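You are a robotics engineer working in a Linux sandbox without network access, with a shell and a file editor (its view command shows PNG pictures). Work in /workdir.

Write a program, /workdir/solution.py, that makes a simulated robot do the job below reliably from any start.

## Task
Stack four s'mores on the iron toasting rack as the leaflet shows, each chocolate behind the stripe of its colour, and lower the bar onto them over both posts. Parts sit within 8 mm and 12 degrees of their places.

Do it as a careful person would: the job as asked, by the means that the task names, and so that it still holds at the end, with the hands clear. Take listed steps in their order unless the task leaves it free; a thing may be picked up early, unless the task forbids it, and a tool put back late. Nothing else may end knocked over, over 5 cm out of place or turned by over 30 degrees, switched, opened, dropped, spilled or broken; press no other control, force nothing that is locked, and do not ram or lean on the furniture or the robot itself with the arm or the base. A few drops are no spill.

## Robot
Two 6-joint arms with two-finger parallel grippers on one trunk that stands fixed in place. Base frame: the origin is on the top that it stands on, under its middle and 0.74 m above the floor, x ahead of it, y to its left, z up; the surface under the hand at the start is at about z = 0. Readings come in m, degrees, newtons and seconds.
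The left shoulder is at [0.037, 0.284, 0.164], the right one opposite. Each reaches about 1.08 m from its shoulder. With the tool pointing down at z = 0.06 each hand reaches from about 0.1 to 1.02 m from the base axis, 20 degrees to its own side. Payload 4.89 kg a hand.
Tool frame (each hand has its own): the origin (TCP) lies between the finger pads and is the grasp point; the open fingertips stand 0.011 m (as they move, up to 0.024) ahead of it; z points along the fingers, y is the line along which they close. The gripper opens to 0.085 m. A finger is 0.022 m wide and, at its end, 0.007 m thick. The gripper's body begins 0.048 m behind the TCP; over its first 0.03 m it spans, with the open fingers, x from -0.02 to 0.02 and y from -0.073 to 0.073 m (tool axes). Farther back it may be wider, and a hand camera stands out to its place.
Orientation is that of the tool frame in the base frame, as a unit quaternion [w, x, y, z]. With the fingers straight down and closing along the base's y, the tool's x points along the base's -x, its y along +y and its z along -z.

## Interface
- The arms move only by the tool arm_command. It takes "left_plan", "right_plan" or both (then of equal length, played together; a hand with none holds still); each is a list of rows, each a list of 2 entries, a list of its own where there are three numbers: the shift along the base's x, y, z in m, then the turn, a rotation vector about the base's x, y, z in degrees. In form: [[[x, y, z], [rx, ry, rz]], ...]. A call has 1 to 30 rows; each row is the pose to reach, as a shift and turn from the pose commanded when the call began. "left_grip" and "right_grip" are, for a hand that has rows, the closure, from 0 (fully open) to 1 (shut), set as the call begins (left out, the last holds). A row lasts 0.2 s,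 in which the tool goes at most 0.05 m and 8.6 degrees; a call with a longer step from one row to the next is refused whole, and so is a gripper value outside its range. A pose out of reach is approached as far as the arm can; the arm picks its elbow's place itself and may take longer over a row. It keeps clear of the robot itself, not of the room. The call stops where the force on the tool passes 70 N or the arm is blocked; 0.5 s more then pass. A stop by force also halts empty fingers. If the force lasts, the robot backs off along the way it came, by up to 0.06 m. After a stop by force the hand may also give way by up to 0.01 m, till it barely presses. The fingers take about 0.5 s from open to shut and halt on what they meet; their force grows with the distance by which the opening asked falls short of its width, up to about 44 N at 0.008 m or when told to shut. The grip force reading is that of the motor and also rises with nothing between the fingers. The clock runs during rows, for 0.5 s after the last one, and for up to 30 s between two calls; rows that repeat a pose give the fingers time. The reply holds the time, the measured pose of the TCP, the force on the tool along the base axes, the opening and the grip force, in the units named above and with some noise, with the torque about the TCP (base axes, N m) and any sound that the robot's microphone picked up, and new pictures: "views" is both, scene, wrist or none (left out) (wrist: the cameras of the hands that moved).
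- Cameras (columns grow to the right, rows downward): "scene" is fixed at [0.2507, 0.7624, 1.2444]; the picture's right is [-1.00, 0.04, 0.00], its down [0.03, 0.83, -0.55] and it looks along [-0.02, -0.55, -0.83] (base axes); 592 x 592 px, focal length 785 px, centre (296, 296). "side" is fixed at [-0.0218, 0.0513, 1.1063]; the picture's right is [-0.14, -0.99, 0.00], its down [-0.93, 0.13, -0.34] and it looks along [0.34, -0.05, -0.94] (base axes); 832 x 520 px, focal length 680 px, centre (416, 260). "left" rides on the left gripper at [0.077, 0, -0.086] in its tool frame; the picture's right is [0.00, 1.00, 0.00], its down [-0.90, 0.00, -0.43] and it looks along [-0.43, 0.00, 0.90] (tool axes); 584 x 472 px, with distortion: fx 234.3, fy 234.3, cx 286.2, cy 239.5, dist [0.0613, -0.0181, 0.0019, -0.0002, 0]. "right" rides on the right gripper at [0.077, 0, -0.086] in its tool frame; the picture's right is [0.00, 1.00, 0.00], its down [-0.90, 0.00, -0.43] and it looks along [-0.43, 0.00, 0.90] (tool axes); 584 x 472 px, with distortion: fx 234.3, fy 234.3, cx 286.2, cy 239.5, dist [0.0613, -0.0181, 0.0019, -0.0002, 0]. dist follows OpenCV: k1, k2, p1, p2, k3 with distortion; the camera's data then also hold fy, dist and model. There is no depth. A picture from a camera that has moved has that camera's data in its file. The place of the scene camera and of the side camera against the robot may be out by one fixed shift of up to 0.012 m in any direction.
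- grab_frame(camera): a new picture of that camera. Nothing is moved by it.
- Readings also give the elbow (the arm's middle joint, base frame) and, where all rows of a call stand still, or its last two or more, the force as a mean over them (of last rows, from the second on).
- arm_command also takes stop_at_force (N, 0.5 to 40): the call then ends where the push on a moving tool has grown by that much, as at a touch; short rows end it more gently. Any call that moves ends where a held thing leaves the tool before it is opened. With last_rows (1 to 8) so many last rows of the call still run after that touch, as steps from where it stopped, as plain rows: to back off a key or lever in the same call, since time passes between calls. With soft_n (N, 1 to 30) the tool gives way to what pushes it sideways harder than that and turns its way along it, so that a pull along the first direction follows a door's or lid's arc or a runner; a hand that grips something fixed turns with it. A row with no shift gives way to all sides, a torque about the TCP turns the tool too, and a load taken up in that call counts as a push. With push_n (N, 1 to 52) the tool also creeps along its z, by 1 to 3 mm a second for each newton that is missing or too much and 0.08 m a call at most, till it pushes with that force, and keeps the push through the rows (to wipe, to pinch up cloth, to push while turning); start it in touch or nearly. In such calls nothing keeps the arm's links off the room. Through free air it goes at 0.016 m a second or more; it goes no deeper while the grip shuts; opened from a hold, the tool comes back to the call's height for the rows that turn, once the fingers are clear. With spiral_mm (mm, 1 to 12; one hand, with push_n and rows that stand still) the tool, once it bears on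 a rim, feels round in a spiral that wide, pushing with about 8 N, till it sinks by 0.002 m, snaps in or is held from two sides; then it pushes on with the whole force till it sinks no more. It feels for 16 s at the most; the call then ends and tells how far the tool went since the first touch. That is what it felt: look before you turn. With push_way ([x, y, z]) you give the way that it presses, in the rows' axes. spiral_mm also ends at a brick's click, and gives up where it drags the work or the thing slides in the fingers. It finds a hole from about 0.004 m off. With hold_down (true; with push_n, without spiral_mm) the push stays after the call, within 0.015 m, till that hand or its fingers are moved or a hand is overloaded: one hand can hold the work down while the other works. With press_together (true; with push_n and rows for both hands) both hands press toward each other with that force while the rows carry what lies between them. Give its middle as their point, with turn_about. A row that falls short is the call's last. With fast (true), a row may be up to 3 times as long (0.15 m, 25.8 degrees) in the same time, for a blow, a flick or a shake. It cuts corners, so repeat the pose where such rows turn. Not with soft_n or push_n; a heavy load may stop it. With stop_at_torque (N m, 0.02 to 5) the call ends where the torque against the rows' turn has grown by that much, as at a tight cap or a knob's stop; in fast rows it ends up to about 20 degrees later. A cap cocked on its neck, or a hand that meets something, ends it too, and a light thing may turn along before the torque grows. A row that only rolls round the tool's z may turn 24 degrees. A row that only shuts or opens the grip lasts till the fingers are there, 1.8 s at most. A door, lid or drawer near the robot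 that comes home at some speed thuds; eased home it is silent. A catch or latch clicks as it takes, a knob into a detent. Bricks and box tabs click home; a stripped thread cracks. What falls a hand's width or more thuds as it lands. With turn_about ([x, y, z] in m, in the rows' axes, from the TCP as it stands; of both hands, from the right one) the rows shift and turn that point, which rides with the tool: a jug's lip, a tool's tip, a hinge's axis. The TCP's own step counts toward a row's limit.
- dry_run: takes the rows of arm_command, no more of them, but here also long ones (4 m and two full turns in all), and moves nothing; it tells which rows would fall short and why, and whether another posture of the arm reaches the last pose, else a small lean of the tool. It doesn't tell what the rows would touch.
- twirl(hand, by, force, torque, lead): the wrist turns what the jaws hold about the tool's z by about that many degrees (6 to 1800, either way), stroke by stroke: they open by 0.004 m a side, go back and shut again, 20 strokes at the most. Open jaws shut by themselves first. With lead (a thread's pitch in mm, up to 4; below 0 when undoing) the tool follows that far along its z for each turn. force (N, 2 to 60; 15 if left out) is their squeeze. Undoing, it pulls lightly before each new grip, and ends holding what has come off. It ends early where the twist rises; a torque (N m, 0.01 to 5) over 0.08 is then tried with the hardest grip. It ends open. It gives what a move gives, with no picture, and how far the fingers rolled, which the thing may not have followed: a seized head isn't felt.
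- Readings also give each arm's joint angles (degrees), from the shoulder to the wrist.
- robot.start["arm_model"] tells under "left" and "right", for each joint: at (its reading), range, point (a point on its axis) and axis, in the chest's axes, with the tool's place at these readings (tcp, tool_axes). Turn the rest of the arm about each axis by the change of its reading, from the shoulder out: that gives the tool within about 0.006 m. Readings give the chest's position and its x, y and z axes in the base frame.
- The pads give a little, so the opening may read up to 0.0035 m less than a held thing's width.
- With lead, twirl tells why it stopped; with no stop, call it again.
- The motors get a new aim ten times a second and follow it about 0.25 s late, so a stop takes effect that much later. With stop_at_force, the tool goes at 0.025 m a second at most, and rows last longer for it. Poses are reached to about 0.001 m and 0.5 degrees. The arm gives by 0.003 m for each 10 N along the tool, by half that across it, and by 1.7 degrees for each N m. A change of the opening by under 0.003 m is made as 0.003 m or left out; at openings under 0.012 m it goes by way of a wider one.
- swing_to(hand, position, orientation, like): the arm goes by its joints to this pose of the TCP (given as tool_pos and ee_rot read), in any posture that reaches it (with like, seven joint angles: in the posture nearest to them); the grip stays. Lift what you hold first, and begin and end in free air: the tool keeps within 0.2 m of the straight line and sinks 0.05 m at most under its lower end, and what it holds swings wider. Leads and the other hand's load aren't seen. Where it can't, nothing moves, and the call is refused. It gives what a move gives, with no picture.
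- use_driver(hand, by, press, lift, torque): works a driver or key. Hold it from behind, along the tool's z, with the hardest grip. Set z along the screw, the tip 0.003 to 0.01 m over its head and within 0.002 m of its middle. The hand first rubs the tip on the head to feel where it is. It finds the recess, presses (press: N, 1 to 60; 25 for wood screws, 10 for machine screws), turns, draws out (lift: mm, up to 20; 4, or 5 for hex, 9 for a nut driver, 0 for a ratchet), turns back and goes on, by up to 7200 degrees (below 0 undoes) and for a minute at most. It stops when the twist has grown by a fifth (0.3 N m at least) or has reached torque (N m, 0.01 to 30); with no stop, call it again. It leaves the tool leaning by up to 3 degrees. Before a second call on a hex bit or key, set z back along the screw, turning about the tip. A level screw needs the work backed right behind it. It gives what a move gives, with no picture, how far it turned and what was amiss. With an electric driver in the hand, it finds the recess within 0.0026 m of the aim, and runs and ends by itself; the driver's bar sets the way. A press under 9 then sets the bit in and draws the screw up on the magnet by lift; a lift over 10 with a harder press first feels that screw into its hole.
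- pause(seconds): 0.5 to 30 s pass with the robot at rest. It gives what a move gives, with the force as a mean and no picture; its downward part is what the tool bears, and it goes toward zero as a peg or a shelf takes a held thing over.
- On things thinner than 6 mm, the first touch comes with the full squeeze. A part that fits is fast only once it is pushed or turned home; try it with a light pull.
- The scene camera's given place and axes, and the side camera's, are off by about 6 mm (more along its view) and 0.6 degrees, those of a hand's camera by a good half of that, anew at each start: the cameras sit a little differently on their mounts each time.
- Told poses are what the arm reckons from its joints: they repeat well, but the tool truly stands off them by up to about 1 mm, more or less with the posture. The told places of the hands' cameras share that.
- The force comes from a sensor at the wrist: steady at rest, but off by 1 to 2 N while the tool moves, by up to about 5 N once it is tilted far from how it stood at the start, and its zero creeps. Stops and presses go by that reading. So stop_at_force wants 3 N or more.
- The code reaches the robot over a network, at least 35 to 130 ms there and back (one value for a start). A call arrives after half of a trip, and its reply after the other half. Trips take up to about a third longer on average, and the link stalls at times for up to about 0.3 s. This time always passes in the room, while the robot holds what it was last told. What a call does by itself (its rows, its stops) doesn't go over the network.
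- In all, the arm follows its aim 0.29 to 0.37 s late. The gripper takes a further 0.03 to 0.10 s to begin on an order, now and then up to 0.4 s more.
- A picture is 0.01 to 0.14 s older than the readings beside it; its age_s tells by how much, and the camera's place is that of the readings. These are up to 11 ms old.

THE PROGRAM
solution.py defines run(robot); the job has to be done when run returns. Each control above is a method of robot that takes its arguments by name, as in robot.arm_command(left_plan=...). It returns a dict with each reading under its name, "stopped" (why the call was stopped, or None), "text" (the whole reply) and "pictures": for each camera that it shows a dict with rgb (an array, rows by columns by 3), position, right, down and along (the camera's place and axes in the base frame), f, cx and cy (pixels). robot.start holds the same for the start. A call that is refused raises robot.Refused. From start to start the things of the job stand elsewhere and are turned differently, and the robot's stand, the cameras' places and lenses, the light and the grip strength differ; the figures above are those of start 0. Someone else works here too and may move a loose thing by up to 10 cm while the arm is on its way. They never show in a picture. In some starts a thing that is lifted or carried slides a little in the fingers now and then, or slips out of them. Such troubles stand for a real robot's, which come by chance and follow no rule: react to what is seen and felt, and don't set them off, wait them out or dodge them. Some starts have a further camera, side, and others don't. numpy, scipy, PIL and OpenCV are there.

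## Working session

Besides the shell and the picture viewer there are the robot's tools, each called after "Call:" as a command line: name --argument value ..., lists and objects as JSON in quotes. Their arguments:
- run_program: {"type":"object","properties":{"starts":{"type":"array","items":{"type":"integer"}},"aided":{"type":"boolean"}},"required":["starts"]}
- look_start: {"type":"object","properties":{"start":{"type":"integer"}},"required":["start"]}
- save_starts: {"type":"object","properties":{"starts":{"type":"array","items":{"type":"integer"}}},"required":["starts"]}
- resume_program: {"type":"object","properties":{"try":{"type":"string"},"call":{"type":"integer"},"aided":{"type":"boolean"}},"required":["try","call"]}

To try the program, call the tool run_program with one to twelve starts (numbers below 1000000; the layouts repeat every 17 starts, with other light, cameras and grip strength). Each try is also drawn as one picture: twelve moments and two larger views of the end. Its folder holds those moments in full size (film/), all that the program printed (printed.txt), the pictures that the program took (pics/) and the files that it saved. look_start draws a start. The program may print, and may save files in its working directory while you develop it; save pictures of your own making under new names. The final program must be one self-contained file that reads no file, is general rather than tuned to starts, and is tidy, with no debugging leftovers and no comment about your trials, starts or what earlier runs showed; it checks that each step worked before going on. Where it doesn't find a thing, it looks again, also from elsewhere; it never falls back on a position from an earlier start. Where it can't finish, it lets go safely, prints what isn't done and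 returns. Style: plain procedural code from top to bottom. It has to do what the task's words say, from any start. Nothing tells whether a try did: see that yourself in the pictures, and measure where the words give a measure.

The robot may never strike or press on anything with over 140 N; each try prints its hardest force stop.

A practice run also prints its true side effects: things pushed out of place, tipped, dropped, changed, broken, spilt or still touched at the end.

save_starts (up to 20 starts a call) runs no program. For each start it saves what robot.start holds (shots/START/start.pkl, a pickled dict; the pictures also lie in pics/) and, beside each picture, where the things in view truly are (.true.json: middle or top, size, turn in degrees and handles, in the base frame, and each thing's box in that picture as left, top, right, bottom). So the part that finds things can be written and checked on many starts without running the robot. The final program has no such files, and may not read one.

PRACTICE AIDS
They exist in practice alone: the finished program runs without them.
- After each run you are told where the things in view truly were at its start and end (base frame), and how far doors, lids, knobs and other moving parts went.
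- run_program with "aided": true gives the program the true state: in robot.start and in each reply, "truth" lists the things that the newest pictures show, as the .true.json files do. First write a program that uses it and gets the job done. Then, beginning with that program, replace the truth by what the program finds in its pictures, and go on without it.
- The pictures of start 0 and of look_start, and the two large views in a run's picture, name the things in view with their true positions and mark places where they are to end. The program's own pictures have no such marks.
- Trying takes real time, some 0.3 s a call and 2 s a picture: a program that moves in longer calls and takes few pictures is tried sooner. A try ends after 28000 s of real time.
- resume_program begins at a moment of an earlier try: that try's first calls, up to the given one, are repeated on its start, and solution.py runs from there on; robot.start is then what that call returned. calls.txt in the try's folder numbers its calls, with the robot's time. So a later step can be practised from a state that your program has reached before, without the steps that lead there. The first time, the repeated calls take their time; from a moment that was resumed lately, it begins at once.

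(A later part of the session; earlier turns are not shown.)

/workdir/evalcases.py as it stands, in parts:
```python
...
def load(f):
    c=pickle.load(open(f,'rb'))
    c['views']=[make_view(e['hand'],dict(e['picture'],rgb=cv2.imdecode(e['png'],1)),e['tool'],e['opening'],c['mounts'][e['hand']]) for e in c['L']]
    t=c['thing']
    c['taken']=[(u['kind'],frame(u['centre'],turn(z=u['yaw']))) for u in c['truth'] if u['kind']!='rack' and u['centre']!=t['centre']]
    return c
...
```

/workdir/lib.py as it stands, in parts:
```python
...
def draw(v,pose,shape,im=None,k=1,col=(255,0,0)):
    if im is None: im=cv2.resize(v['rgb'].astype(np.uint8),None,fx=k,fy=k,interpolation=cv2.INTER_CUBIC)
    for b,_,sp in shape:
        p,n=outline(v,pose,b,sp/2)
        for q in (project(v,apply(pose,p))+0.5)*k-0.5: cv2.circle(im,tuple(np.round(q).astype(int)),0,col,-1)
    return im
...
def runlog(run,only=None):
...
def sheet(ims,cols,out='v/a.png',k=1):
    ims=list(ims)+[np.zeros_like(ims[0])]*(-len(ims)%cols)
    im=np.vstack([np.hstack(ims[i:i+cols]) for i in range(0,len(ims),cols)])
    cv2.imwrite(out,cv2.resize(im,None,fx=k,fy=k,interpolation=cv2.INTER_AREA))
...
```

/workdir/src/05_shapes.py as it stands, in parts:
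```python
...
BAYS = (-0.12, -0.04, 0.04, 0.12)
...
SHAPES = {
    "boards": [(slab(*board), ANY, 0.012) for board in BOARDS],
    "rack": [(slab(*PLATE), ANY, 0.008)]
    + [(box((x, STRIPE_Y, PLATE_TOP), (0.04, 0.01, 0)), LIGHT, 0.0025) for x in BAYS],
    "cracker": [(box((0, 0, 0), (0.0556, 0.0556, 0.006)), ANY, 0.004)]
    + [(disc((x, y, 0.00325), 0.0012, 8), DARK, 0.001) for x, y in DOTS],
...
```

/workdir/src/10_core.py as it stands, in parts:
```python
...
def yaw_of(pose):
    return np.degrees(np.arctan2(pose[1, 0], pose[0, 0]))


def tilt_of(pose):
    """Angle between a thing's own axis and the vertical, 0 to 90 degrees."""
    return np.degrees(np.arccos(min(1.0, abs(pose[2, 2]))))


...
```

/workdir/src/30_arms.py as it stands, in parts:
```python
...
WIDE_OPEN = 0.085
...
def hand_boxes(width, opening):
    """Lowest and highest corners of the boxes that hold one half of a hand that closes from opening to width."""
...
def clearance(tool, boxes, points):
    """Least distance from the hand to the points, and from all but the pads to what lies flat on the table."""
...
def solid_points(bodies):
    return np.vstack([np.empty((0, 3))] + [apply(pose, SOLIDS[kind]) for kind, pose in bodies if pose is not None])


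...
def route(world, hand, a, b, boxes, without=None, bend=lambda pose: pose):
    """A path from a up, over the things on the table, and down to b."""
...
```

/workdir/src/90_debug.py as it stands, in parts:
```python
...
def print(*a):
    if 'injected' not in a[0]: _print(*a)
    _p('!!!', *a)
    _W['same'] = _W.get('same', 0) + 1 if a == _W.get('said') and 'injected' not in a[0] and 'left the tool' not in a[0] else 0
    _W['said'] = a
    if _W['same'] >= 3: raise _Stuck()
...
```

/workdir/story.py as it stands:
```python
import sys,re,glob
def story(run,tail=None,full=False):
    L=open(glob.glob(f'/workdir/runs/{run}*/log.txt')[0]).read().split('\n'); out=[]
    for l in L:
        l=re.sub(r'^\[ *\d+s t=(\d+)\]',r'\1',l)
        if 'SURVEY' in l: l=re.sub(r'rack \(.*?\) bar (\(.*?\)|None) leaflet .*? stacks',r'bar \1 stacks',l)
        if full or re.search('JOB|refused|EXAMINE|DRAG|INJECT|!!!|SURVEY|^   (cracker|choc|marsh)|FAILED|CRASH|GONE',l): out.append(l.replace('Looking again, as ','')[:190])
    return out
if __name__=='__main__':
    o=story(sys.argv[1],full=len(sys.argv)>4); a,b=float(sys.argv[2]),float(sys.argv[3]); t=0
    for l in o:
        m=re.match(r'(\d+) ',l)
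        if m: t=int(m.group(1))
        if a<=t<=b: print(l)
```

```bash
cd /workdir && python3 story.py 029_start159 0 88 f | head -5; python3 story.py 029_start159 460 560 f; cat > /tmp/a.py <<'EOF'
import json,glob,pickle
for s in (159,160):
    for h in ('left','right'):
        print(s,h,json.load(open(f'/workdir/runs/028_start{s}/pics/000_{h}.json'))['position'])
fs=sorted(glob.glob('/workdir/runs/028_start159/pics/*.json'))
for f in fs[4:]:
    j=json.load(open(f))
    if 74<=int(f.split('/')[-1][:3])<=92: print(f.split('/')[-1], j['position'], j['down'])
EOF
python3 - < /tmp/a.py
```

```text
51 calibrated left [-0.8 -2.   2.6] [0.2 0.1 0.2] (270.5,95.2,0.0 yaw -90.9 tilt 0)
78 calibrated right [ 1.6 -0.6  4.6] [-0.2 -0.1 -0.3] (269.3,96.5,0.0 yaw -90.5 tilt 0)
88 SURVEY to view 14 bar (362.2,96.0,0.0 yaw 89.8 tilt 0) stacks [0, 0, 0, 0] loose 16 missing [0, 0, 0] 
   cracker (335.4,-162.6,18.2 yaw 5.6 tilt 0) 101
   cracker (254.6,459.7,16.2 yaw 0.0 tilt 0) 72
460   in hand 64 [0. 0. 0.] tilt 0.3 like 0.80 grip 1.2  TRUTH-est [ 0.1  1.2 -0.3] yaw 10.2 tilt 0
460   rack [-0.8  0.2  0. ] -0.05 like 0.90
463   lowered: left 0.5  off [-0.1 -0.3  0.5] F [-0.4, 0.0, 0.4] T [0.0, -0.02, -0.01]
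466   see 65 [-0.5 -0.2  0. ] yaw 0.0 like 0.97  TRUTH-est [0.3 0.6 0.5] yaw 11.2 tilt 0
466 JOB left marshmallow (557.9,-164.3,17.5 yaw 6.8 tilt 0) -> bay 3 (268.6,-24.5,34.5 yaw 89.0 tilt 0) lean 0 hold [-0.   0.  18.2]
481   soft 29.4
481   see 66 [ 0.5 -1.7  0. ] yaw 0.0 like 0.98  TRUTH-est [ 1.5  2.  -2.5] yaw -1.8 tilt 0
481   see 66 [ 0.1 -0.2  0. ] yaw 0.0 like 0.99  TRUTH-est [ 1.3  2.  -2.2] yaw -1.2 tilt 0
487   lowered: left -0.1  off [ 0.4 -0.3 -0.1] F [0.1, -0.2, 0.7] T [0.04, 0.02, 0.02]
487   see 67 [-0.5  0.3  0. ] yaw 0.0 like 0.80  TRUTH-est [ 1.8  1.6 -2.2] yaw -1.2 tilt 0
488   gripped 29.4 0.0296 0.5 F [-0.5, 0.3, 0.7]
488   carry rows 28 hover 14 top 100
496   in hand 68 [0. 0. 0.] tilt 0.2 like 0.64 grip 2.0  TRUTH-est [ 0.3  2.1 -1.6] yaw -1.7 tilt 0
496   rack [-0.5  0.6  0. ] -0.05 like 0.91
499   lowered: left 0.7  off [-0.5 -0.5  0.7] F [-0.5, -0.1, 1.9] T [-0.01, -0.01, -0.01]
502   see 69 [-0.5  1.1  0. ] yaw 0.0 like 0.87  TRUTH-est [0.5 0.8 0.5] yaw -1.7 tilt 0
502 JOB left marshmallow (168.5,53.7,15.0 yaw 63.0 tilt 0) -> bay 0 (272.7,215.4,34.5 yaw 89.0 tilt 0) lean 0 hold [-0.   0.  18.2]
510   soft 29.0
510   see 70 [0.3 0.2 0. ] yaw 0.0 like 0.97  TRUTH-est [1.3 0.1 0. ] yaw -16.0 tilt 0
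510   see 70 [0.2 0.2 0. ] yaw 0.0 like 0.98  TRUTH-est [1.2 0.1 0. ] yaw -18.2 tilt 0
516   lowered: left 0.4  off [ 0.2 -0.5  0.4] F [-0.1, 0.1, 0.8] T [0.0, 0.02, 0.0]
516   see 71 [-0.1 -0.1  0. ] yaw 0.0 like 0.96  TRUTH-est [1.3 0.2 0. ] yaw -18.2 tilt 0
518   gripped 29.0 0.0291 1.1 F [-0.1, -0.2, 1.4]
518   carry rows 14 hover 40 top 100
522   in hand 72 [0. 0. 0.] tilt 0.2 like 0.70 grip 1.5  TRUTH-est [ 0.3  0.6 -0.2] yaw -18.0 tilt 0
522   rack [-0.4  0.4  0. ] 0.01 like 0.93
528   lowered: left -0.3  off [-0.1 -0.5 -0.3] F [-0.4, 0.1, 0.7] T [0.0, -0.01, 0.01]
531   see 73 [-0.6  0.   0. ] yaw 0.0 like 0.96  TRUTH-est [0.3 1.1 0.5] yaw -17.0 tilt 0
531 JOB left marshmallow (328.0,-353.2,15.0 yaw -2.3 tilt 0) -> bay 1 (271.3,135.4,34.5 yaw 89.0 tilt 0) lean 0 hold [-0.   0.  18.2]
543   soft 29.4
543   see 74 [-0.9 -0.9  0. ] yaw 0.0 like 0.93  TRUTH-est [-59.2 332.   20. ] yaw -0.7 tilt 0
543   see 74 [-0.7 -0.4  0. ] yaw 0.0 like 0.92  TRUTH-est [-59.2 332.   20. ] yaw -1.3 tilt 0
546   lowered: left 27.1  off [ 0.3  0.3 27.1] F [-0.5, -0.2, 0.4] T [0.05, -0.03, -0.01]
546 !!! the fingers met something beside the marshmallow.
159 left [0.4405, 0.3915, 0.3818]
159 right [0.4682, -0.1266, 0.4089]
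160 left [0.467, 0.1383, 0.3699]
160 right [0.5849, -0.3885, 0.36]
077_right.json [0.2626, 0.3576, 0.1625] [0.904, 0.0369, 0.4261]
079_right.json [0.26, 0.3593, 0.1215] [0.9038, 0.0447, 0.4257]
083_right.json [0.2686, 0.0528, 0.1519] [-0.0134, -0.9024, 0.4308]
087_right.json [0.2688, 0.0547, 0.1526] [-0.0195, -0.8988, 0.438]
```

```bash
cd /workdir && cat > /tmp/a.py <<'EOF'
import json,glob,pickle,numpy as np
fs=sorted(glob.glob('/workdir/runs/028_start159/pics/*.json'))[4:]
calls=[l.split() for l in open('/workdir/runs/028_start159/calls.txt') if 'grab' in l]
print(len(fs),len(calls))
out=[]
for f,c in zip(fs,calls):
    j=json.load(open(f)); R=np.column_stack([j[k] for k in('right','down','along')]); 
    cam=np.array([[0,-0.902,-0.432],[1,0,0],[0,-0.432,0.902]]); T=R@cam.T; p=np.array(j['position'])-T@[0.077,0,-0.086]
    if p[2]<0.2: out.append(f"{c[0]}{f.split('_')[-1][0]}({p[0]*1e3:.0f},{p[1]*1e3:.0f},{p[2]*1e3:.0f})")
print(' '.join(out))
EOF
python3 - < /tmp/a.py
```

```text
138 138
15l(283,95,160) 17l(343,95,159) 19l(282,95,160) 23r(280,95,160) 25r(340,96,160) 27r(280,95,160) 33r(253,-174,75) 35r(252,-171,35) 38r(269,56,66) 42r(268,56,67) 46r(332,-240,75) 48r(332,-239,35) 51r(270,136,66) 55r(270,137,66) 59r(339,360,76) 61r(336,363,35) 64r(268,-24,66) 68r(267,-23,67) 73l(347,451,75) 75l(347,452,34) 79l(272,216,66) 83l(271,216,66) 101l(434,438,77) 103l(435,439,38) 106l(270,135,75) 110l(272,136,76) 114l(434,366,78) 116l(435,365,38) 119l(268,-25,74) 123l(269,-25,75) 127l(435,219,77) 129l(434,220,37) 132l(269,56,75) 136l(270,57,75) 140l(434,292,78) 142l(435,293,37) 145l(272,215,75) 149l(272,216,75) 169l(426,108,73) 171l(425,109,33) 175l(269,55,66) 176l(269,55,66) 180l(270,55,93) 188l(558,-164,75) 190l(558,-166,35) 194l(268,-25,66) 198l(268,-25,94) 205l(168,53,73)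 207l(168,54,32) 210l(272,215,92) 214l(272,216,91) 222l(328,-353,73) 224l(327,-354,33) 228l(271,135,66) 232l(270,135,94) 250l(266,364,77) 252l(266,365,36) 256l(270,52,95) 260l(269,51,112) 265l(258,459,76) 267l(258,460,38) 271l(272,211,85) 275l(272,212,113) 279l(334,-155,81) 298r(271,-251,130) 301r(274,-287,130) 304r(275,-247,129) 307r(270,-283,131) 313r(257,-267,77) 315r(258,-267,37) 319r(267,-30,96) 323r(267,-28,112) 341r(335,-163,75) 343r(335,-161,36) 347r(270,136,84) 351r(270,136,110) 370l(346,94,198) 372l(438,96,133) 374l(361,96,69) 376l(362,96,29) 379l(270,95,125) 386l(347,93,198)
```

```bash
cd /workdir && grep -l swing runs/*/calls.txt | head -3; cat > solution.py <<'EOF'
def run(robot):
    print(robot.start["text"][:600])
EOF
```

```text
runs/026_start148/calls.txt
runs/026_start153/calls.txt
runs/026_start155/calls.txt
```

Call:
resume_program --try "028_start159" --call 223

```text
start 159: the program ran to its end; ended at 547 s after 0 calls; force stops 1, the hardest at 70 N; side effects: none; picture: runs/030_start159/film.png
truly, at the start (base frame, m): iron toasting rack middle [0.266, 0.096, 0.038], turned -91.0 degrees; graham cracker middle [0.339, 0.362, 0.018], turned -87.0 degrees; graham cracker middle [0.347, 0.452, 0.018], turned -93.0 degrees; graham cracker middle [0.262, 0.364, 0.018], turned -80.0 degrees; graham cracker middle [0.255, 0.46, 0.018], turned -90.0 degrees; graham cracker middle [0.336, -0.162, 0.018], turned -84.0 degrees; graham cracker middle [0.334, -0.24, 0.018], turned -93.0 degrees; graham cracker middle [0.254, -0.173, 0.018], turned -86.0 degrees; graham cracker middle [0.255, -0.267, 0.018], turned -98.0 degrees; milk chocolate square middle [0.435, 0.22, 0.019], turned -90.0 degrees; white chocolate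 square middle [0.435, 0.367, 0.019], turned -90.0 degrees; milk chocolate square middle [0.435, 0.294, 0.019], turned -90.0 degrees; white chocolate square middle [0.435, 0.44, 0.019], turned -90.0 degrees; marshmallow middle [0.17, 0.054, 0.015], turned -43.0 degrees; marshmallow middle [0.426, 0.109, 0.015], turned -178.0 degrees; marshmallow middle [0.56, -0.164, 0.015], turned 5.0 degrees
truly, at the end (base frame, m): iron toasting rack middle [0.266, 0.096, 0.038], turned -91.0 degrees; graham cracker middle [0.269, -0.024, 0.009], turned 178.0 degrees; graham cracker middle [0.272, 0.216, 0.009], turned 89.0 degrees; graham cracker middle [0.262, 0.364, 0.018], turned -80.0 degrees; graham cracker middle [0.255, 0.46, 0.018], turned -90.0 degrees; graham cracker middle [0.336, -0.162, 0.018], turned -84.0 degrees; graham cracker middle [0.272, 0.136, 0.009], turned -91.0 degrees; graham cracker middle [0.27, 0.056, 0.009], turned 0.0 degrees; graham cracker middle [0.255, -0.267, 0.018], turned -98.0 degrees; milk chocolate square middle [0.271, 0.057, 0.016], turned 179.0 degrees; white chocolate square middle [0.27, -0.023, 0.016], turned 179.0 degrees; milk chocolate square middle [0.273, 0.216, 0.016], turned 0.0 degrees; white chocolate square middle [0.273, 0.137, 0.016], turned 179.0 degrees; marshmallow middle [0.273, 0.217, 0.035], turned -15.0 degrees; marshmallow middle [0.27, 0.055, 0.035], turned 90.0 degrees; marshmallow middle [0.269, -0.026, 0.035], turned -89.0 degrees
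t: 547.4
left_tool_pos: [0.3274, -0.3545, 0.0335]
left_ee_rot: [0.002, 0.105, 0.994, -0.002]
left_force: [-0.1, -0.2, 0.6]
left_wrist_torque: [0.06, 0.02, -0.01]
left_grip_width: 0.044
left_grasp_force: 0.0
left_joint angles: [61.6, 53.5, 0.0, 57.8, 111.6, 90.1, 49.5]
left_elbow: [0.2159, 0.116, 0.4169]
right_tool_pos: [0.3598, -0.4998, 0.5503]
right_ee_rot: [-0.001, 0.001, 1.0, 0.001]
right_force: [1.0, -0.3, -0.4]
right_wrist_torque: [0.07, 0.17, -0.04]
right_grip_width: 0.0853
right_grasp_force: 0.0
right_joint angles: [-40.5, -19.1, 0.0, 73.7, 54.5, 90.0, -40.4]
right_elbow: [-0.0409, -0.3
```

Call:
resume_program --try "028_start159" --call 183

```text
start 159: the program ran to its end; ended at 469 s after 0 calls; force stops 1, the hardest at 70 N; side effects: none; picture: runs/031_start159/film.png
truly, at the start (base frame, m): iron toasting rack middle [0.266, 0.096, 0.038], turned -91.0 degrees; graham cracker middle [0.339, 0.362, 0.018], turned -87.0 degrees; graham cracker middle [0.347, 0.452, 0.018], turned -93.0 degrees; graham cracker middle [0.262, 0.364, 0.018], turned -80.0 degrees; graham cracker middle [0.255, 0.46, 0.018], turned -90.0 degrees; graham cracker middle [0.336, -0.162, 0.018], turned -84.0 degrees; graham cracker middle [0.334, -0.24, 0.018], turned -93.0 degrees; graham cracker middle [0.254, -0.173, 0.018], turned -86.0 degrees; graham cracker middle [0.255, -0.267, 0.018], turned -98.0 degrees; milk chocolate square middle [0.435, 0.22, 0.019], turned -90.0 degrees; white chocolate square middle [0.435, 0.367, 0.019], turned -90.0 degrees; milk chocolate square middle [0.435, 0.294, 0.019], turned -90.0 degrees; white chocolate square middle [0.435, 0.44, 0.019], turned -90.0 degrees; marshmallow middle [0.17, 0.054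, 0.015], turned -43.0 degrees; marshmallow middle [0.426, 0.109, 0.015], turned -178.0 degrees; marshmallow middle [0.56, -0.164, 0.015], turned 5.0 degrees
truly, at the end (base frame, m): iron toasting rack middle [0.266, 0.096, 0.038], turned -91.0 degrees; graham cracker middle [0.269, -0.024, 0.009], turned 178.0 degrees; graham cracker middle [0.272, 0.216, 0.009], turned 89.0 degrees; graham cracker middle [0.262, 0.364, 0.018], turned -80.0 degrees; graham cracker middle [0.255, 0.46, 0.018], turned -90.0 degrees; graham cracker middle [0.336, -0.162, 0.018], turned -84.0 degrees; graham cracker middle [0.272, 0.136, 0.009], turned -91.0 degrees; graham cracker middle [0.27, 0.056, 0.009], turned 0.0 degrees; graham cracker middle [0.255, -0.267, 0.018], turned -98.0 degrees; milk chocolate square middle [0.271, 0.057, 0.016], turned 179.0 degrees; white chocolate square middle [0.27, -0.023, 0.016], turned 179.0 degrees; milk chocolate square middle [0.273, 0.216, 0.016], turned 0.0 degrees; white chocolate square middle [0.273, 0.137, 0.016], turned 179.0 degrees; marshmallow middle [0.17, 0.054, 0.015], turned -43.0 degrees; marshmallow middle [0.27, 0.055, 0.035], turned 90.0 degrees; marshmallow middle [0.56, -0.164, 0.015], turned 5.0 degrees
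t: 468.9
left_tool_pos: [0.5585, -0.1644, 0.0756]
left_ee_rot: [0.002, -0.01, 1.0, 0.003]
left_force: [-0.7, -0.3, 0.8]
left_mean force: [-0.29, -0.22, 0.38]
left_wrist_torque: [0.05, -0.08, 0.02]
left_grip_width: 0.0444
left_grasp_force: 0.0
left_joint angles: [39.6, 44.0, 0.0, 68.8, 112.8, 90.4, 40.7]
left_elbow: [0.2832, 0.2261, 0.47]
right_tool_pos: [0.3596, -0.5, 0.5504]
right_ee_rot: [-0.001, 0.001, 1.0, 0.001]
right_force: [1.0, -0.1, -0.2]
right_mean force: [0.94, -0.18, -0.15]
right_wrist_torque: [0.04, 0.16, -0.01]
right_grip_width: 0.0853
right_grasp_force: 0.0
right_joint angles: [
```

```bash
cd /workdir; ls runs/030_start159 runs/030_start159/film; cat runs/030_start159/printed.txt | tail -12
```

```text
runs/030_start159:
calls.txt
film
film.png
printed.txt
solution.py

runs/030_start159/film:
00_0s.png
01_35s.png
02_59s.png
03_78s.png
04_130s.png
05_159s.png
06_213s.png
07_256s.png
08_316s.png
09_381s.png
10_480s.png
11_547s.png
left_grip_width: 0.044
left_grasp_force: 0.0
left_joint angles: [61.6, 53.5, 0.0, 57.8, 111.6, 90.1, 49.5]
left_elbow: [0.2159, 0.116, 0.4169]
right_tool_pos: [0.3598, -0.4998, 0.5503]
right_ee_rot: [-0.001, 0.001, 1.0, 0.001]
right_force: [1.0, -0.3, -0.4]
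right_wrist_torque: [0.07, 0.17, -0.04]
right_grip_width: 0.0853
right_grasp_force: 0.0
right_joint angles: [-40.5, -19.1, 0.0, 73.7, 54.5, 90.0, -40.4]
right_elbow: [-0.0409, -0.3
```

Call:
resume_program --try "028_start159" --call 62

```text
start 159: the program ran to its end; ended at 191 s after 0 calls; force stops 0; side effects: sm cracker0 is still touched; picture: runs/032_start159/film.png
truly, at the start (base frame, m): iron toasting rack middle [0.266, 0.096, 0.038], turned -91.0 degrees; graham cracker middle [0.339, 0.362, 0.018], turned -87.0 degrees; graham cracker middle [0.347, 0.452, 0.018], turned -93.0 degrees; graham cracker middle [0.262, 0.364, 0.018], turned -80.0 degrees; graham cracker middle [0.255, 0.46, 0.018], turned -90.0 degrees; graham cracker middle [0.336, -0.162, 0.018], turned -84.0 degrees; graham cracker middle [0.334, -0.24, 0.018], turned -93.0 degrees; graham cracker middle [0.254, -0.173, 0.018], turned -86.0 degrees; graham cracker middle [0.255, -0.267, 0.018], turned -98.0 degrees; milk chocolate square middle [0.435, 0.22, 0.019], turned -90.0 degrees; white chocolate square middle [0.435, 0.367, 0.019], turned -90.0 degrees; milk chocolate square middle [0.435, 0.294, 0.019], turned -90.0 degrees; white chocolate square middle [0.435, 0.44, 0.019], turned -90.0 degrees; marshmallow middle [0.17, 0.054, 0.015], turned -43.0 degrees; marshmallow middle [0.426, 0.109, 0.015], turned -178.0 degrees; marshmallow middle [0.56, -0.164, 0.015], turned 5.0 degrees
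truly, at the end (base frame, m): iron toasting rack middle [0.266, 0.096, 0.038], turned -91.0 degrees; graham cracker middle [0.339, 0.362, 0.018], turned -87.0 degrees; graham cracker middle [0.347, 0.452, 0.018], turned -93.0 degrees; graham cracker middle [0.262, 0.364, 0.018], turned -80.0 degrees; graham cracker middle [0.255, 0.46, 0.018], turned -90.0 degrees; graham cracker middle [0.336, -0.162, 0.018], turned -84.0 degrees; graham cracker middle [0.272, 0.136, 0.009], turned -91.0 degrees; graham cracker middle [0.27, 0.056, 0.009], turned 0.0 degrees; graham cracker middle [0.255, -0.267, 0.018], turned -98.0 degrees; milk chocolate square middle [0.435, 0.22, 0.019], turned -90.0 degrees; white chocolate square middle [0.435, 0.367, 0.019], turned -90.0 degrees; milk chocolate square middle [0.435, 0.294, 0.019], turned -90.0 degrees; white chocolate square middle [0.435, 0.44, 0.019], turned -90.0 degrees; marshmallow middle [0.17, 0.054, 0.015], turned -43.0 degrees; marshmallow middle [0.426, 0.109, 0.015], turned -178.0 degrees; marshmallow middle [0.56, -0.164, 0.015], turned 5.0 degrees
t: 190.8
left_tool_pos: [0.3601, 0.5001, 0.5494]
left_ee_rot: [0.0, -0.001, 1.0, 0.003]
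left_force: [-0.2, -0.3, 0.2]
left_mean force: [-0.04, -0.03, 0.15]
left_wrist_torque: [0.02, 0.01, 0.01]
left_grip_width: 0.0853
left_grasp_force: 0.0
left_joint angles: [-40.3, -19.3, 0.0, 74.1, 55.1, 90.3, -40.2]
left_elbow: [-0.0428, 0.3241, 0.565]
right_tool_pos: [0.3367, 0.3623, 0.0353]
right_ee_rot: [0.002, -0.024, 1.0, 0.001]
right_force: [0.2, 0.0, 0.5]
right_mean force: [0.34, -0.19, 0.62]
right_wrist_torque: [0.02, 0.03, -0.01]
right_grip_width: 0.056
right_grasp_force: 6.6
right_joint angles: [6
```

Call:
resume_program --try "028_start159" --call 107

```text
start 159: the program ran to its end; ended at 306 s after 0 calls; force stops 0; side effects: sm choc3 is still touched; picture: runs/033_start159/film.png
truly, at the start (base frame, m): iron toasting rack middle [0.266, 0.096, 0.038], turned -91.0 degrees; graham cracker middle [0.339, 0.362, 0.018], turned -87.0 degrees; graham cracker middle [0.347, 0.452, 0.018], turned -93.0 degrees; graham cracker middle [0.262, 0.364, 0.018], turned -80.0 degrees; graham cracker middle [0.255, 0.46, 0.018], turned -90.0 degrees; graham cracker middle [0.336, -0.162, 0.018], turned -84.0 degrees; graham cracker middle [0.334, -0.24, 0.018], turned -93.0 degrees; graham cracker middle [0.254, -0.173, 0.018], turned -86.0 degrees; graham cracker middle [0.255, -0.267, 0.018], turned -98.0 degrees; milk chocolate square middle [0.435, 0.22, 0.019], turned -90.0 degrees; white chocolate square middle [0.435, 0.367, 0.019], turned -90.0 degrees; milk chocolate square middle [0.435, 0.294, 0.019], turned -90.0 degrees; white chocolate square middle [0.435, 0.44, 0.019], turned -90.0 degrees; marshmallow middle [0.17, 0.054, 0.015], turned -43.0 degrees; marshmallow middle [0.426, 0.109, 0.015], turned -178.0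 degrees; marshmallow middle [0.56, -0.164, 0.015], turned 5.0 degrees
truly, at the end (base frame, m): iron toasting rack middle [0.266, 0.096, 0.038], turned -91.0 degrees; graham cracker middle [0.269, -0.024, 0.009], turned 178.0 degrees; graham cracker middle [0.272, 0.216, 0.009], turned 89.0 degrees; graham cracker middle [0.262, 0.364, 0.018], turned -80.0 degrees; graham cracker middle [0.255, 0.46, 0.018], turned -90.0 degrees; graham cracker middle [0.336, -0.162, 0.018], turned -84.0 degrees; graham cracker middle [0.272, 0.136, 0.009], turned -91.0 degrees; graham cracker middle [0.27, 0.056, 0.009], turned 0.0 degrees; graham cracker middle [0.255, -0.267, 0.018], turned -98.0 degrees; milk chocolate square middle [0.435, 0.22, 0.019], turned -90.0 degrees; white chocolate square middle [0.435, 0.367, 0.019], turned -90.0 degrees; milk chocolate square middle [0.435, 0.294, 0.019], turned -90.0 degrees; white chocolate square middle [0.273, 0.137, 0.017], turned 179.0 degrees; marshmallow middle [0.17, 0.054, 0.015], turned -43.0 degrees; marshmallow middle [0.426, 0.109, 0.015], turned -178.0 degrees; marshmallow middle [0.56, -0.164, 0.015], turned 5.0 degrees
t: 306.0
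left_tool_pos: [0.2726, 0.1362, 0.0366]
left_ee_rot: [-0.002, 0.713, 0.701, 0.001]
left_force: [-0.5, 0.3, 0.4]
left_wrist_torque: [-0.05, -0.04, 0.0]
left_grip_width: 0.0396
left_grasp_force: 7.0
left_joint angles: [31.1, -1.4, 0.0, 143.7, 142.0, 90.2, -60.0]
left_elbow: [0.0469, 0.42, 0.5889]
right_tool_pos: [0.3602, -0.4991, 0.5501]
right_ee_rot: [0.001, 0.001, 1.0, -0.001]
right_force: [0.9, -0.3, 0.0]
right_wrist_torque: [0.05, 0.15, -0.01]
right_grip_width: 0.0853
right_grasp_force: 0.0
right_joint angles: [-40.4, -19.3, 0.0, 74.0, 54.8, 90.0, -40.3]
right_elbow: [-0.0429, -0.32
```

Call:
resume_program --try "028_start159" --call 146

```text
start 159: the program ran to its end; ended at 394 s after 0 calls; force stops 0; side effects: sm choc2 is still touched; picture: runs/034_start159/film.png
truly, at the start (base frame, m): iron toasting rack middle [0.266, 0.096, 0.038], turned -91.0 degrees; graham cracker middle [0.339, 0.362, 0.018], turned -87.0 degrees; graham cracker middle [0.347, 0.452, 0.018], turned -93.0 degrees; graham cracker middle [0.262, 0.364, 0.018], turned -80.0 degrees; graham cracker middle [0.255, 0.46, 0.018], turned -90.0 degrees; graham cracker middle [0.336, -0.162, 0.018], turned -84.0 degrees; graham cracker middle [0.334, -0.24, 0.018], turned -93.0 degrees; graham cracker middle [0.254, -0.173, 0.018], turned -86.0 degrees; graham cracker middle [0.255, -0.267, 0.018], turned -98.0 degrees; milk chocolate square middle [0.435, 0.22, 0.019], turned -90.0 degrees; white chocolate square middle [0.435, 0.367, 0.019], turned -90.0 degrees; milk chocolate square middle [0.435, 0.294, 0.019], turned -90.0 degrees; white chocolate square middle [0.435, 0.44, 0.019], turned -90.0 degrees; marshmallow middle [0.17, 0.054, 0.015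], turned -43.0 degrees; marshmallow middle [0.426, 0.109, 0.015], turned -178.0 degrees; marshmallow middle [0.56, -0.164, 0.015], turned 5.0 degrees
truly, at the end (base frame, m): iron toasting rack middle [0.266, 0.096, 0.038], turned -91.0 degrees; graham cracker middle [0.269, -0.024, 0.009], turned 178.0 degrees; graham cracker middle [0.272, 0.216, 0.009], turned 89.0 degrees; graham cracker middle [0.262, 0.364, 0.018], turned -80.0 degrees; graham cracker middle [0.255, 0.46, 0.018], turned -90.0 degrees; graham cracker middle [0.336, -0.162, 0.018], turned -84.0 degrees; graham cracker middle [0.272, 0.136, 0.009], turned -91.0 degrees; graham cracker middle [0.27, 0.056, 0.009], turned 0.0 degrees; graham cracker middle [0.255, -0.267, 0.018], turned -98.0 degrees; milk chocolate square middle [0.271, 0.057, 0.016], turned 179.0 degrees; white chocolate square middle [0.27, -0.023, 0.016], turned 179.0 degrees; milk chocolate square middle [0.273, 0.215, 0.017], turned 0.0 degrees; white chocolate square middle [0.273, 0.137, 0.016], turned 179.0 degrees; marshmallow middle [0.17, 0.054, 0.015], turned -43.0 degrees; marshmallow middle [0.426, 0.109, 0.015], turned -178.0 degrees; marshmallow middle [0.56, -0.164, 0.015], turned 5.0 degrees
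t: 394.4
left_tool_pos: [0.273, 0.2156, 0.0357]
left_ee_rot: [0.001, -0.706, 0.708, -0.001]
left_force: [-0.8, -0.1, 0.0]
left_wrist_torque: [0.01, -0.05, 0.02]
left_grip_width: 0.04
left_grasp_force: 7.0
left_joint angles: [16.8, -11.8, 0.0, 152.3, 140.6, 90.0, 106.5]
left_elbow: [-0.0251, 0.438, 0.5799]
right_tool_pos: [0.3602, -0.4991, 0.5501]
right_ee_rot: [0.001, 0.001, 1.0, -0.001]
right_force: [0.9, -0.6, -0.1]
right_wrist_torque: [0.1, 0.15, -0.02]
right_grip_width: 0.0853
right_grasp_force: 0.0
right_joint angles: [-40.4, -19.3, 0.0, 74.0, 54.8, 90.0, -40.3]
right_elbow: [-0.0429, -0.
```

Call:
resume_program --try "028_start159" --call 174

```text
start 159: the program ran to its end; ended at 454 s after 0 calls; force stops 0; side effects: sm puff1 is still touched; picture: runs/035_start159/film.png
truly, at the start (base frame, m): iron toasting rack middle [0.266, 0.096, 0.038], turned -91.0 degrees; graham cracker middle [0.339, 0.362, 0.018], turned -87.0 degrees; graham cracker middle [0.347, 0.452, 0.018], turned -93.0 degrees; graham cracker middle [0.262, 0.364, 0.018], turned -80.0 degrees; graham cracker middle [0.255, 0.46, 0.018], turned -90.0 degrees; graham cracker middle [0.336, -0.162, 0.018], turned -84.0 degrees; graham cracker middle [0.334, -0.24, 0.018], turned -93.0 degrees; graham cracker middle [0.254, -0.173, 0.018], turned -86.0 degrees; graham cracker middle [0.255, -0.267, 0.018], turned -98.0 degrees; milk chocolate square middle [0.435, 0.22, 0.019], turned -90.0 degrees; white chocolate square middle [0.435, 0.367, 0.019], turned -90.0 degrees; milk chocolate square middle [0.435, 0.294, 0.019], turned -90.0 degrees; white chocolate square middle [0.435, 0.44, 0.019], turned -90.0 degrees; marshmallow middle [0.17, 0.054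, 0.015], turned -43.0 degrees; marshmallow middle [0.426, 0.109, 0.015], turned -178.0 degrees; marshmallow middle [0.56, -0.164, 0.015], turned 5.0 degrees
truly, at the end (base frame, m): iron toasting rack middle [0.266, 0.096, 0.038], turned -91.0 degrees; graham cracker middle [0.269, -0.024, 0.009], turned 178.0 degrees; graham cracker middle [0.272, 0.216, 0.009], turned 89.0 degrees; graham cracker middle [0.262, 0.364, 0.018], turned -80.0 degrees; graham cracker middle [0.255, 0.46, 0.018], turned -90.0 degrees; graham cracker middle [0.336, -0.162, 0.018], turned -84.0 degrees; graham cracker middle [0.272, 0.136, 0.009], turned -91.0 degrees; graham cracker middle [0.27, 0.056, 0.009], turned 0.0 degrees; graham cracker middle [0.255, -0.267, 0.018], turned -98.0 degrees; milk chocolate square middle [0.271, 0.057, 0.016], turned 179.0 degrees; white chocolate square middle [0.27, -0.023, 0.016], turned 179.0 degrees; milk chocolate square middle [0.273, 0.215, 0.016], turned 0.0 degrees; white chocolate square middle [0.273, 0.137, 0.016], turned 179.0 degrees; marshmallow middle [0.17, 0.054, 0.015], turned -43.0 degrees; marshmallow middle [0.27, 0.056, 0.048], turned 90.0 degrees; marshmallow middle [0.56, -0.164, 0.015], turned 5.0 degrees
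t: 454.1
left_tool_pos: [0.2697, 0.0554, 0.0665]
left_ee_rot: [-0.001, 0.713, 0.701, -0.003]
left_force: [0.2, 0.0, 0.3]
left_mean force: [-0.3, -0.21, 0.32]
left_wrist_torque: [0.01, 0.06, 0.02]
left_grip_width: 0.0296
left_grasp_force: 1.2
left_joint angles: [41.3, 3.2, 0.0, 132.3, 135.4, 89.7, -49.7]
left_elbow: [0.0732, 0.3991, 0.588]
right_tool_pos: [0.3599, -0.4997, 0.5499]
right_ee_rot: [-0.001, -0.001, 1.0, 0.002]
right_force: [1.0, -0.1, -0.1]
right_mean force: [0.98, -0.22, -0.01]
right_wrist_torque: [0.03, 0.16, -0.01]
right_grip_width: 0.0853
right_grasp_force: 0.0
right_joint angl
```

```bash
cd /workdir && cat > solution.py <<'EOF'
def run(robot):
    print(robot.start["stopped"], robot.start["text"][:330], robot.start["text"][-300:])
EOF
cat runs/031_start159/printed.txt | tail -5
```

```text
right_mean force: [0.94, -0.18, -0.15]
right_wrist_torque: [0.04, 0.16, -0.01]
right_grip_width: 0.0853
right_grasp_force: 0.0
right_joint angles: [
```

Call:
resume_program --try "028_start159" --call 177

```text
start 159: the program ran to its end; ended at 457 s after 0 calls; force stops 0; side effects: sm puff1 is still touched; picture: runs/036_start159/film.png
truly, at the start (base frame, m): iron toasting rack middle [0.266, 0.096, 0.038], turned -91.0 degrees; graham cracker middle [0.339, 0.362, 0.018], turned -87.0 degrees; graham cracker middle [0.347, 0.452, 0.018], turned -93.0 degrees; graham cracker middle [0.262, 0.364, 0.018], turned -80.0 degrees; graham cracker middle [0.255, 0.46, 0.018], turned -90.0 degrees; graham cracker middle [0.336, -0.162, 0.018], turned -84.0 degrees; graham cracker middle [0.334, -0.24, 0.018], turned -93.0 degrees; graham cracker middle [0.254, -0.173, 0.018], turned -86.0 degrees; graham cracker middle [0.255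, -0.267, 0.018], turned -98.0 degrees; milk chocolate square middle [0.435, 0.22, 0.019], turned -90.0 degrees; white chocolate square middle [0.435, 0.367, 0.019], turned -90.0 degrees; milk chocolate square middle [0.435, 0.294, 0.019], turned -90.0 degrees; white chocolate square middle [0.435, 0.44, 0.019], turned -90.0 degrees; marshmallow middle [0.17, 0.054, 0.015], turned -43.0 degrees; marshmallow middle [0.426, 0.109, 0.015], turned -178.0 degrees; marshmallow middle [0.56, -0.164, 0.015], turned 5.0 degrees
truly, at the end (base frame, m): iron toasting rack middle [0.266, 0.096, 0.038], turned -91.0 degrees; graham cracker middle [0.269, -0.024, 0.009], turned 178.0 degrees; graham cracker middle [0.272, 0.216, 0.009], turned 89.0 degrees; graham cracker middle [0.262, 0.364, 0.018], turned -80.0 degrees; graham cracker middle [0.255, 0.46, 0.018], turned -90.0 degrees; graham cracker middle [0.336, -0.162, 0.018], turned -84.0 degrees; graham cracker middle [0.272, 0.136, 0.009], turned -91.0 degrees; graham cracker middle [0.27, 0.056, 0.009], turned 0.0 degrees; graham cracker middle [0.255, -0.267, 0.018], turned -98.0 degrees; milk chocolate square middle [0.271, 0.057, 0.016], turned 179.0 degrees; white chocolate square middle [0.27, -0.023, 0.016], turned 179.0 degrees; milk chocolate square middle [0.273, 0.215, 0.016], turned 0.0 degrees; white chocolate square middle [0.273, 0.137, 0.016], turned 179.0 degrees; marshmallow middle [0.17, 0.054, 0.015], turned -43.0 degrees; marshmallow middle [0.27, 0.056, 0.035], turned 90.0 degrees; marshmallow middle [0.56, -0.164, 0.015], turned 5.0 degrees
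None t: 457.2
left_tool_pos: [0.2694, 0.0549, 0.0536]
left_ee_rot: [-0.002, 0.713, 0.701, 0.001]
left_force: [-0.4, 0.1, 0.7]
left_wrist_torque: [0.0, -0.04, 0.03]
left_grip_width: 0.0296
left_grasp_force: 1.5
left_joint angles: [41.7, 5.1, 0.0, 132.9, 137.7, 90.2, -49.3]
left_elbow: [0.0839, 0.39, 0.5869]
right_tool_pos: [0.3601, -0 3
right_grasp_force: 0.0
right_joint angles: [-40.5, -19.1, 0.0, 73.8, 54.5, 89.9, -40.6]
right_elbow: [-0.0409, -0.3242, 0.5662]
left joints allow a turn about the tool's z of: [120.0, -220.0]
chest position: [-0.0001, -0.0001, 0.1642]
chest axes: [[1.0, 0.0, 0.0], [0.0, 1.0, 0.0], [0.0, 0.0, 1.0]]
```

Call:
resume_program --try "028_start159" --call 183

```text
start 159: the program ran to its end; ended at 469 s after 0 calls; force stops 0; side effects: none; picture: runs/037_start159/film.png
truly, at the start (base frame, m): iron toasting rack middle [0.266, 0.096, 0.038], turned -91.0 degrees; graham cracker middle [0.339, 0.362, 0.018], turned -87.0 degrees; graham cracker middle [0.347, 0.452, 0.018], turned -93.0 degrees; graham cracker middle [0.262, 0.364, 0.018], turned -80.0 degrees; graham cracker middle [0.255, 0.46, 0.018], turned -90.0 degrees; graham cracker middle [0.336, -0.162, 0.018], turned -84.0 degrees; graham cracker middle [0.334, -0.24, 0.018], turned -93.0 degrees; graham cracker middle [0.254, -0.173, 0.018], turned -86.0 degrees; graham cracker middle [0.255, -0.267, 0.018], turned -98.0 degrees; milk chocolate square middle [0.435, 0.22, 0.019], turned -90.0 degrees; white chocolate square middle [0.435, 0.367, 0.019], turned -90.0 degrees; milk chocolate square middle [0.435, 0.294, 0.019], turned -90.0 degrees; white chocolate square middle [0.435, 0.44, 0.019], turned -90.0 degrees; marshmallow middle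 [0.17, 0.054, 0.015], turned -43.0 degrees; marshmallow middle [0.426, 0.109, 0.015], turned -178.0 degrees; marshmallow middle [0.56, -0.164, 0.015], turned 5.0 degrees
truly, at the end (base frame, m): iron toasting rack middle [0.266, 0.096, 0.038], turned -91.0 degrees; graham cracker middle [0.269, -0.024, 0.009], turned 178.0 degrees; graham cracker middle [0.272, 0.216, 0.009], turned 89.0 degrees; graham cracker middle [0.262, 0.364, 0.018], turned -80.0 degrees; graham cracker middle [0.255, 0.46, 0.018], turned -90.0 degrees; graham cracker middle [0.336, -0.162, 0.018], turned -84.0 degrees; graham cracker middle [0.272, 0.136, 0.009], turned -91.0 degrees; graham cracker middle [0.27, 0.056, 0.009], turned 0.0 degrees; graham cracker middle [0.255, -0.267, 0.018], turned -98.0 degrees; milk chocolate square middle [0.271, 0.057, 0.016], turned 179.0 degrees; white chocolate square middle [0.27, -0.023, 0.016], turned 179.0 degrees; milk chocolate square middle [0.273, 0.216, 0.016], turned 0.0 degrees; white chocolate square middle [0.273, 0.137, 0.016], turned 179.0 degrees; marshmallow middle [0.17, 0.054, 0.015], turned -43.0 degrees; marshmallow middle [0.27, 0.055, 0.035], turned 90.0 degrees; marshmallow middle [0.56, -0.164, 0.015], turned 5.0 degrees
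None t: 468.9
left_tool_pos: [0.5585, -0.1644, 0.0756]
left_ee_rot: [0.002, -0.01, 1.0, 0.003]
left_force: [-0.7, -0.3, 0.8]
left_mean force: [-0.29, -0.22, 0.38]
left_wrist_torque: [0.05, -0.08, 0.02]
left_grip_width: 0.0444
left_grasp_force: 0.0
left_joint angles: [39.6, 44.0, 0.0, 68.8, 112.8, 90.4, 40.7]
left_elbow: [0.2832, 0.22 nt angles: [-40.5, -19.1, 0.0, 73.7, 54.5, 90.0, -40.4]
right_elbow: [-0.041, -0.324, 0.566]
left joints allow a turn about the tool's z of: [210.0, -130.0]
chest position: [-0.0001, -0.0001, 0.1642]
chest axes: [[1.0, 0.0, 0.0], [0.0, 1.0, 0.0], [0.0, 0.0, 1.0]]
stops so far: 1, the hardest at 70 N
```

```bash
cd /workdir && cat > /tmp/a.py <<'EOF'
from lib import *
V,w=runlog('029_start159',only=lambda i,e: i in (0,1,2,3,65,66))
print(w['leaflet'][:3,3],yaw_of(w['leaflet']),tilt_of(w['leaflet']))
w['stacks']=[[] for _ in BAYS]; w['loose']=[]
a=V[65]['tool']; b=V[66]['tool']
P=route(w,'left',a,b,hand_boxes(0.03,WIDE_OPEN))
pts=solid_points([('leaflet',w['leaflet'])])
for p in P: print(p[:3,3]*1e3, round(yaw_of(p)), round(clearance(p,hand_boxes(0.03,WIDE_OPEN),pts)*1e3))
ims=[draw(v,w['leaflet'],SHAPES['leaflet'])[:,:,::-1] for v in (V[0],V[2],V[3],V[66])]
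sheet(ims,2)
EOF
python3 - < /tmp/a.py
```

```text
[0.57 0.16 0.  ] -0.44481476694466565 0.0
[268.9   55.8  109.55] -91 30
[268.9  55.8 125. ] -91 30
[273.21  51.11 125.  ] -93 30
[281.94  41.82 125.  ] -96 30
[295.28  28.06 125.  ] -100 30
[313.52  10.07 125.  ] -106 30
[332.27  -7.5  125.  ] -112 30
[351.53 -24.64 125.  ] -117 30
[371.29 -41.34 125.  ] -123 30
[391.55 -57.6  125.  ] -129 30
[412.28 -73.39 125.  ] -135 30
[433.49 -88.72 125.  ] -141 30
[ 455.16 -103.56  125.  ] -147 30
[ 477.29 -117.92  125.  ] -152 30
[ 499.87 -131.78  125.  ] -158 30
[ 522.88 -145.14  125.  ] -164 30
[ 540.42 -154.82  125.  ] -168 30
[ 552.25 -161.1   125.  ] -171 30
[ 558.2 -164.2  125. ] -173 30
[ 558.2 -164.2  108.4] -173 30
[ 558.2 -164.2   91.8] -173 30
[ 558.2 -164.2   75.2] -173 30
```

```bash
cd /workdir && cat > solution.py <<'EOF'
def run(robot):
    print(robot.start["stopped"], robot.start["text"][:330], "...", robot.start["text"][-200:])
EOF
cat runs/037_start159/printed.txt | head -3
```

```text
None t: 468.9
left_tool_pos: [0.5585, -0.1644, 0.0756]
left_ee_rot: [0.002, -0.01, 1.0, 0.003]
```

Call:
resume_program --try "028_start159" --call 178

```text
start 159: the program ran to its end; ended at 459 s after 0 calls; force stops 0; side effects: none; picture: runs/038_start159/film.png
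truly, at the start (base frame, m): iron toasting rack middle [0.266, 0.096, 0.038], turned -91.0 degrees; graham cracker middle [0.339, 0.362, 0.018], turned -87.0 degrees; graham cracker middle [0.347, 0.452, 0.018], turned -93.0 degrees; graham cracker middle [0.262, 0.364, 0.018], turned -80.0 degrees; graham cracker middle [0.255, 0.46, 0.018], turned -90.0 degrees; graham cracker middle [0.336, -0.162, 0.018], turned -84.0 degrees; graham cracker middle [0.334, -0.24, 0.018], turned -93.0 degrees; graham cracker middle [0.254, -0.173, 0.018], turned -86.0 degrees; graham cracker middle [0.255, -0.267, 0.018], turned -98.0 degrees; milk chocolate square middle [0.435, 0.22, 0.019], turned -90.0 degrees; white chocolate square middle [0.435, 0.367, 0.019], turned -90.0 degrees; milk chocolate square middle [0.435, 0.294, 0.019], turned -90.0 degrees; white chocolate square middle [0.435, 0.44, 0.019], turned -90.0 degrees; marshmallow middle [0.17, 0.054, 0.015], turned -43.0 degrees; marshmallow middle [0.426, 0.109, 0.015], turned -178.0 degrees; marshmallow middle [0.56, -0.164, 0.015], turned 5.0 degrees
truly, at the end (base frame, m): iron toasting rack middle [0.266, 0.096, 0.038], turned -91.0 degrees; graham cracker middle [0.269, -0.024, 0.009], turned 178.0 degrees; graham cracker middle [0.272, 0.216, 0.009], turned 89.0 degrees; graham cracker middle [0.262, 0.364, 0.018], turned -80.0 degrees; graham cracker middle [0.255, 0.46, 0.018], turned -90.0 degrees; graham cracker middle [0.336, -0.162, 0.018], turned -84.0 degrees; graham cracker middle [0.272, 0.136, 0.009], turned -91.0 degrees; graham cracker middle [0.27, 0.056, 0.009], turned 0.0 degrees; graham cracker middle [0.255, -0.267, 0.018], turned -98.0 degrees; milk chocolate square middle [0.271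, 0.057, 0.016], turned 179.0 degrees; white chocolate square middle [0.27, -0.023, 0.016], turned 179.0 degrees; milk chocolate square middle [0.273, 0.215, 0.016], turned 0.0 degrees; white chocolate square middle [0.273, 0.137, 0.016], turned 179.0 degrees; marshmallow middle [0.17, 0.054, 0.015], turned -43.0 degrees; marshmallow middle [0.27, 0.056, 0.035], turned 90.0 degrees; marshmallow middle [0.56, -0.164, 0.015], turned 5.0 degrees
None t: 458.5
left_tool_pos: [0.2694, 0.0549, 0.0535]
left_ee_rot: [-0.002, 0.713, 0.701, 0.001]
left_force: [-0.4, 0.3, 0.8]
left_mean force: [-0.37, 0.11, 0.64]
left_wrist_torque: [-0.05, -0.05, 0.03]
left_grip_width: 0.0444
left_grasp_force: 0.0
left_joint angles: [41.7, 5.1, 0.0, 132.9, 137.7, 90.2, -49.3]
left_elbow: [0.0842, 0. ... lbow: [-0.041, -0.324, 0.566]
left joints allow a turn about the tool's z of: [120.0, -220.0]
chest position: [-0.0001, -0.0001, 0.1642]
chest axes: [[1.0, 0.0, 0.0], [0.0, 1.0, 0.0], [0.0, 0.0, 1.0]]
```

```bash
cd /workdir && cat > solution.py <<'EOF'
def run(robot):
    print(robot.start["stopped"], [line for line in robot.start["text"].split("\n") if not line.startswith(("right", "chest"))])
EOF
```

```text
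(no output)
```

Call:
resume_program --try "028_start159" --call 182

```text
start 159: the program ran to its end; ended at 464 s after 0 calls; force stops 0; side effects: none; picture: runs/039_start159/film.png
truly, at the start (base frame, m): iron toasting rack middle [0.266, 0.096, 0.038], turned -91.0 degrees; graham cracker middle [0.339, 0.362, 0.018], turned -87.0 degrees; graham cracker middle [0.347, 0.452, 0.018], turned -93.0 degrees; graham cracker middle [0.262, 0.364, 0.018], turned -80.0 degrees; graham cracker middle [0.255, 0.46, 0.018], turned -90.0 degrees; graham cracker middle [0.336, -0.162, 0.018], turned -84.0 degrees; graham cracker middle [0.334, -0.24, 0.018], turned -93.0 degrees; graham cracker middle [0.254, -0.173, 0.018], turned -86.0 degrees; graham cracker middle [0.255, -0.267, 0.018], turned -98.0 degrees; milk chocolate square middle [0.435, 0.22, 0.019], turned -90.0 degrees; white chocolate square middle [0.435, 0.367, 0.019], turned -90.0 degrees; milk chocolate square middle [0.435, 0.294, 0.019], turned -90.0 degrees; white chocolate square middle [0.435, 0.44, 0.019], turned -90.0 degrees; marshmallow middle [0.17, 0.054, 0.015], turned -43.0 degrees; marshmallow middle [0.426, 0.109, 0.015], turned -178.0 degrees; marshmallow middle [0.56, -0.164, 0.015], turned 5.0 degrees
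truly, at the end (base frame, m): iron toasting rack middle [0.266, 0.096, 0.038], turned -91.0 degrees; graham cracker middle [0.269, -0.024, 0.009], turned 178.0 degrees; graham cracker middle [0.272, 0.216, 0.009], turned 89.0 degrees; graham cracker middle [0.262, 0.364, 0.018], turned -80.0 degrees; graham cracker middle [0.255, 0.46, 0.018], turned -90.0 degrees; graham cracker middle [0.336, -0.162, 0.018], turned -84.0 degrees; graham cracker middle [0.272, 0.136, 0.009], turned -91.0 degrees; graham cracker middle [0.27, 0.056, 0.009], turned 0.0 degrees; graham cracker middle [0.255, -0.267, 0.018], turned -98.0 degrees; milk chocolate square middle [0.271, 0.057, 0.016], turned 179.0 degrees; white chocolate square middle [0.27, -0.023, 0.016], turned 179.0 degrees; milk chocolate square middle [0.273, 0.215, 0.016], turned 0.0 degrees; white chocolate square middle [0.273, 0.137, 0.016], turned 179.0 degrees; marshmallow middle [0.17, 0.054, 0.015], turned -43.0 degrees; marshmallow middle [0.27, 0.056, 0.035], turned 90.0 degrees; marshmallow middle [0.56, -0.164, 0.015], turned 5.0 degrees
None ['every row is in reach']
```

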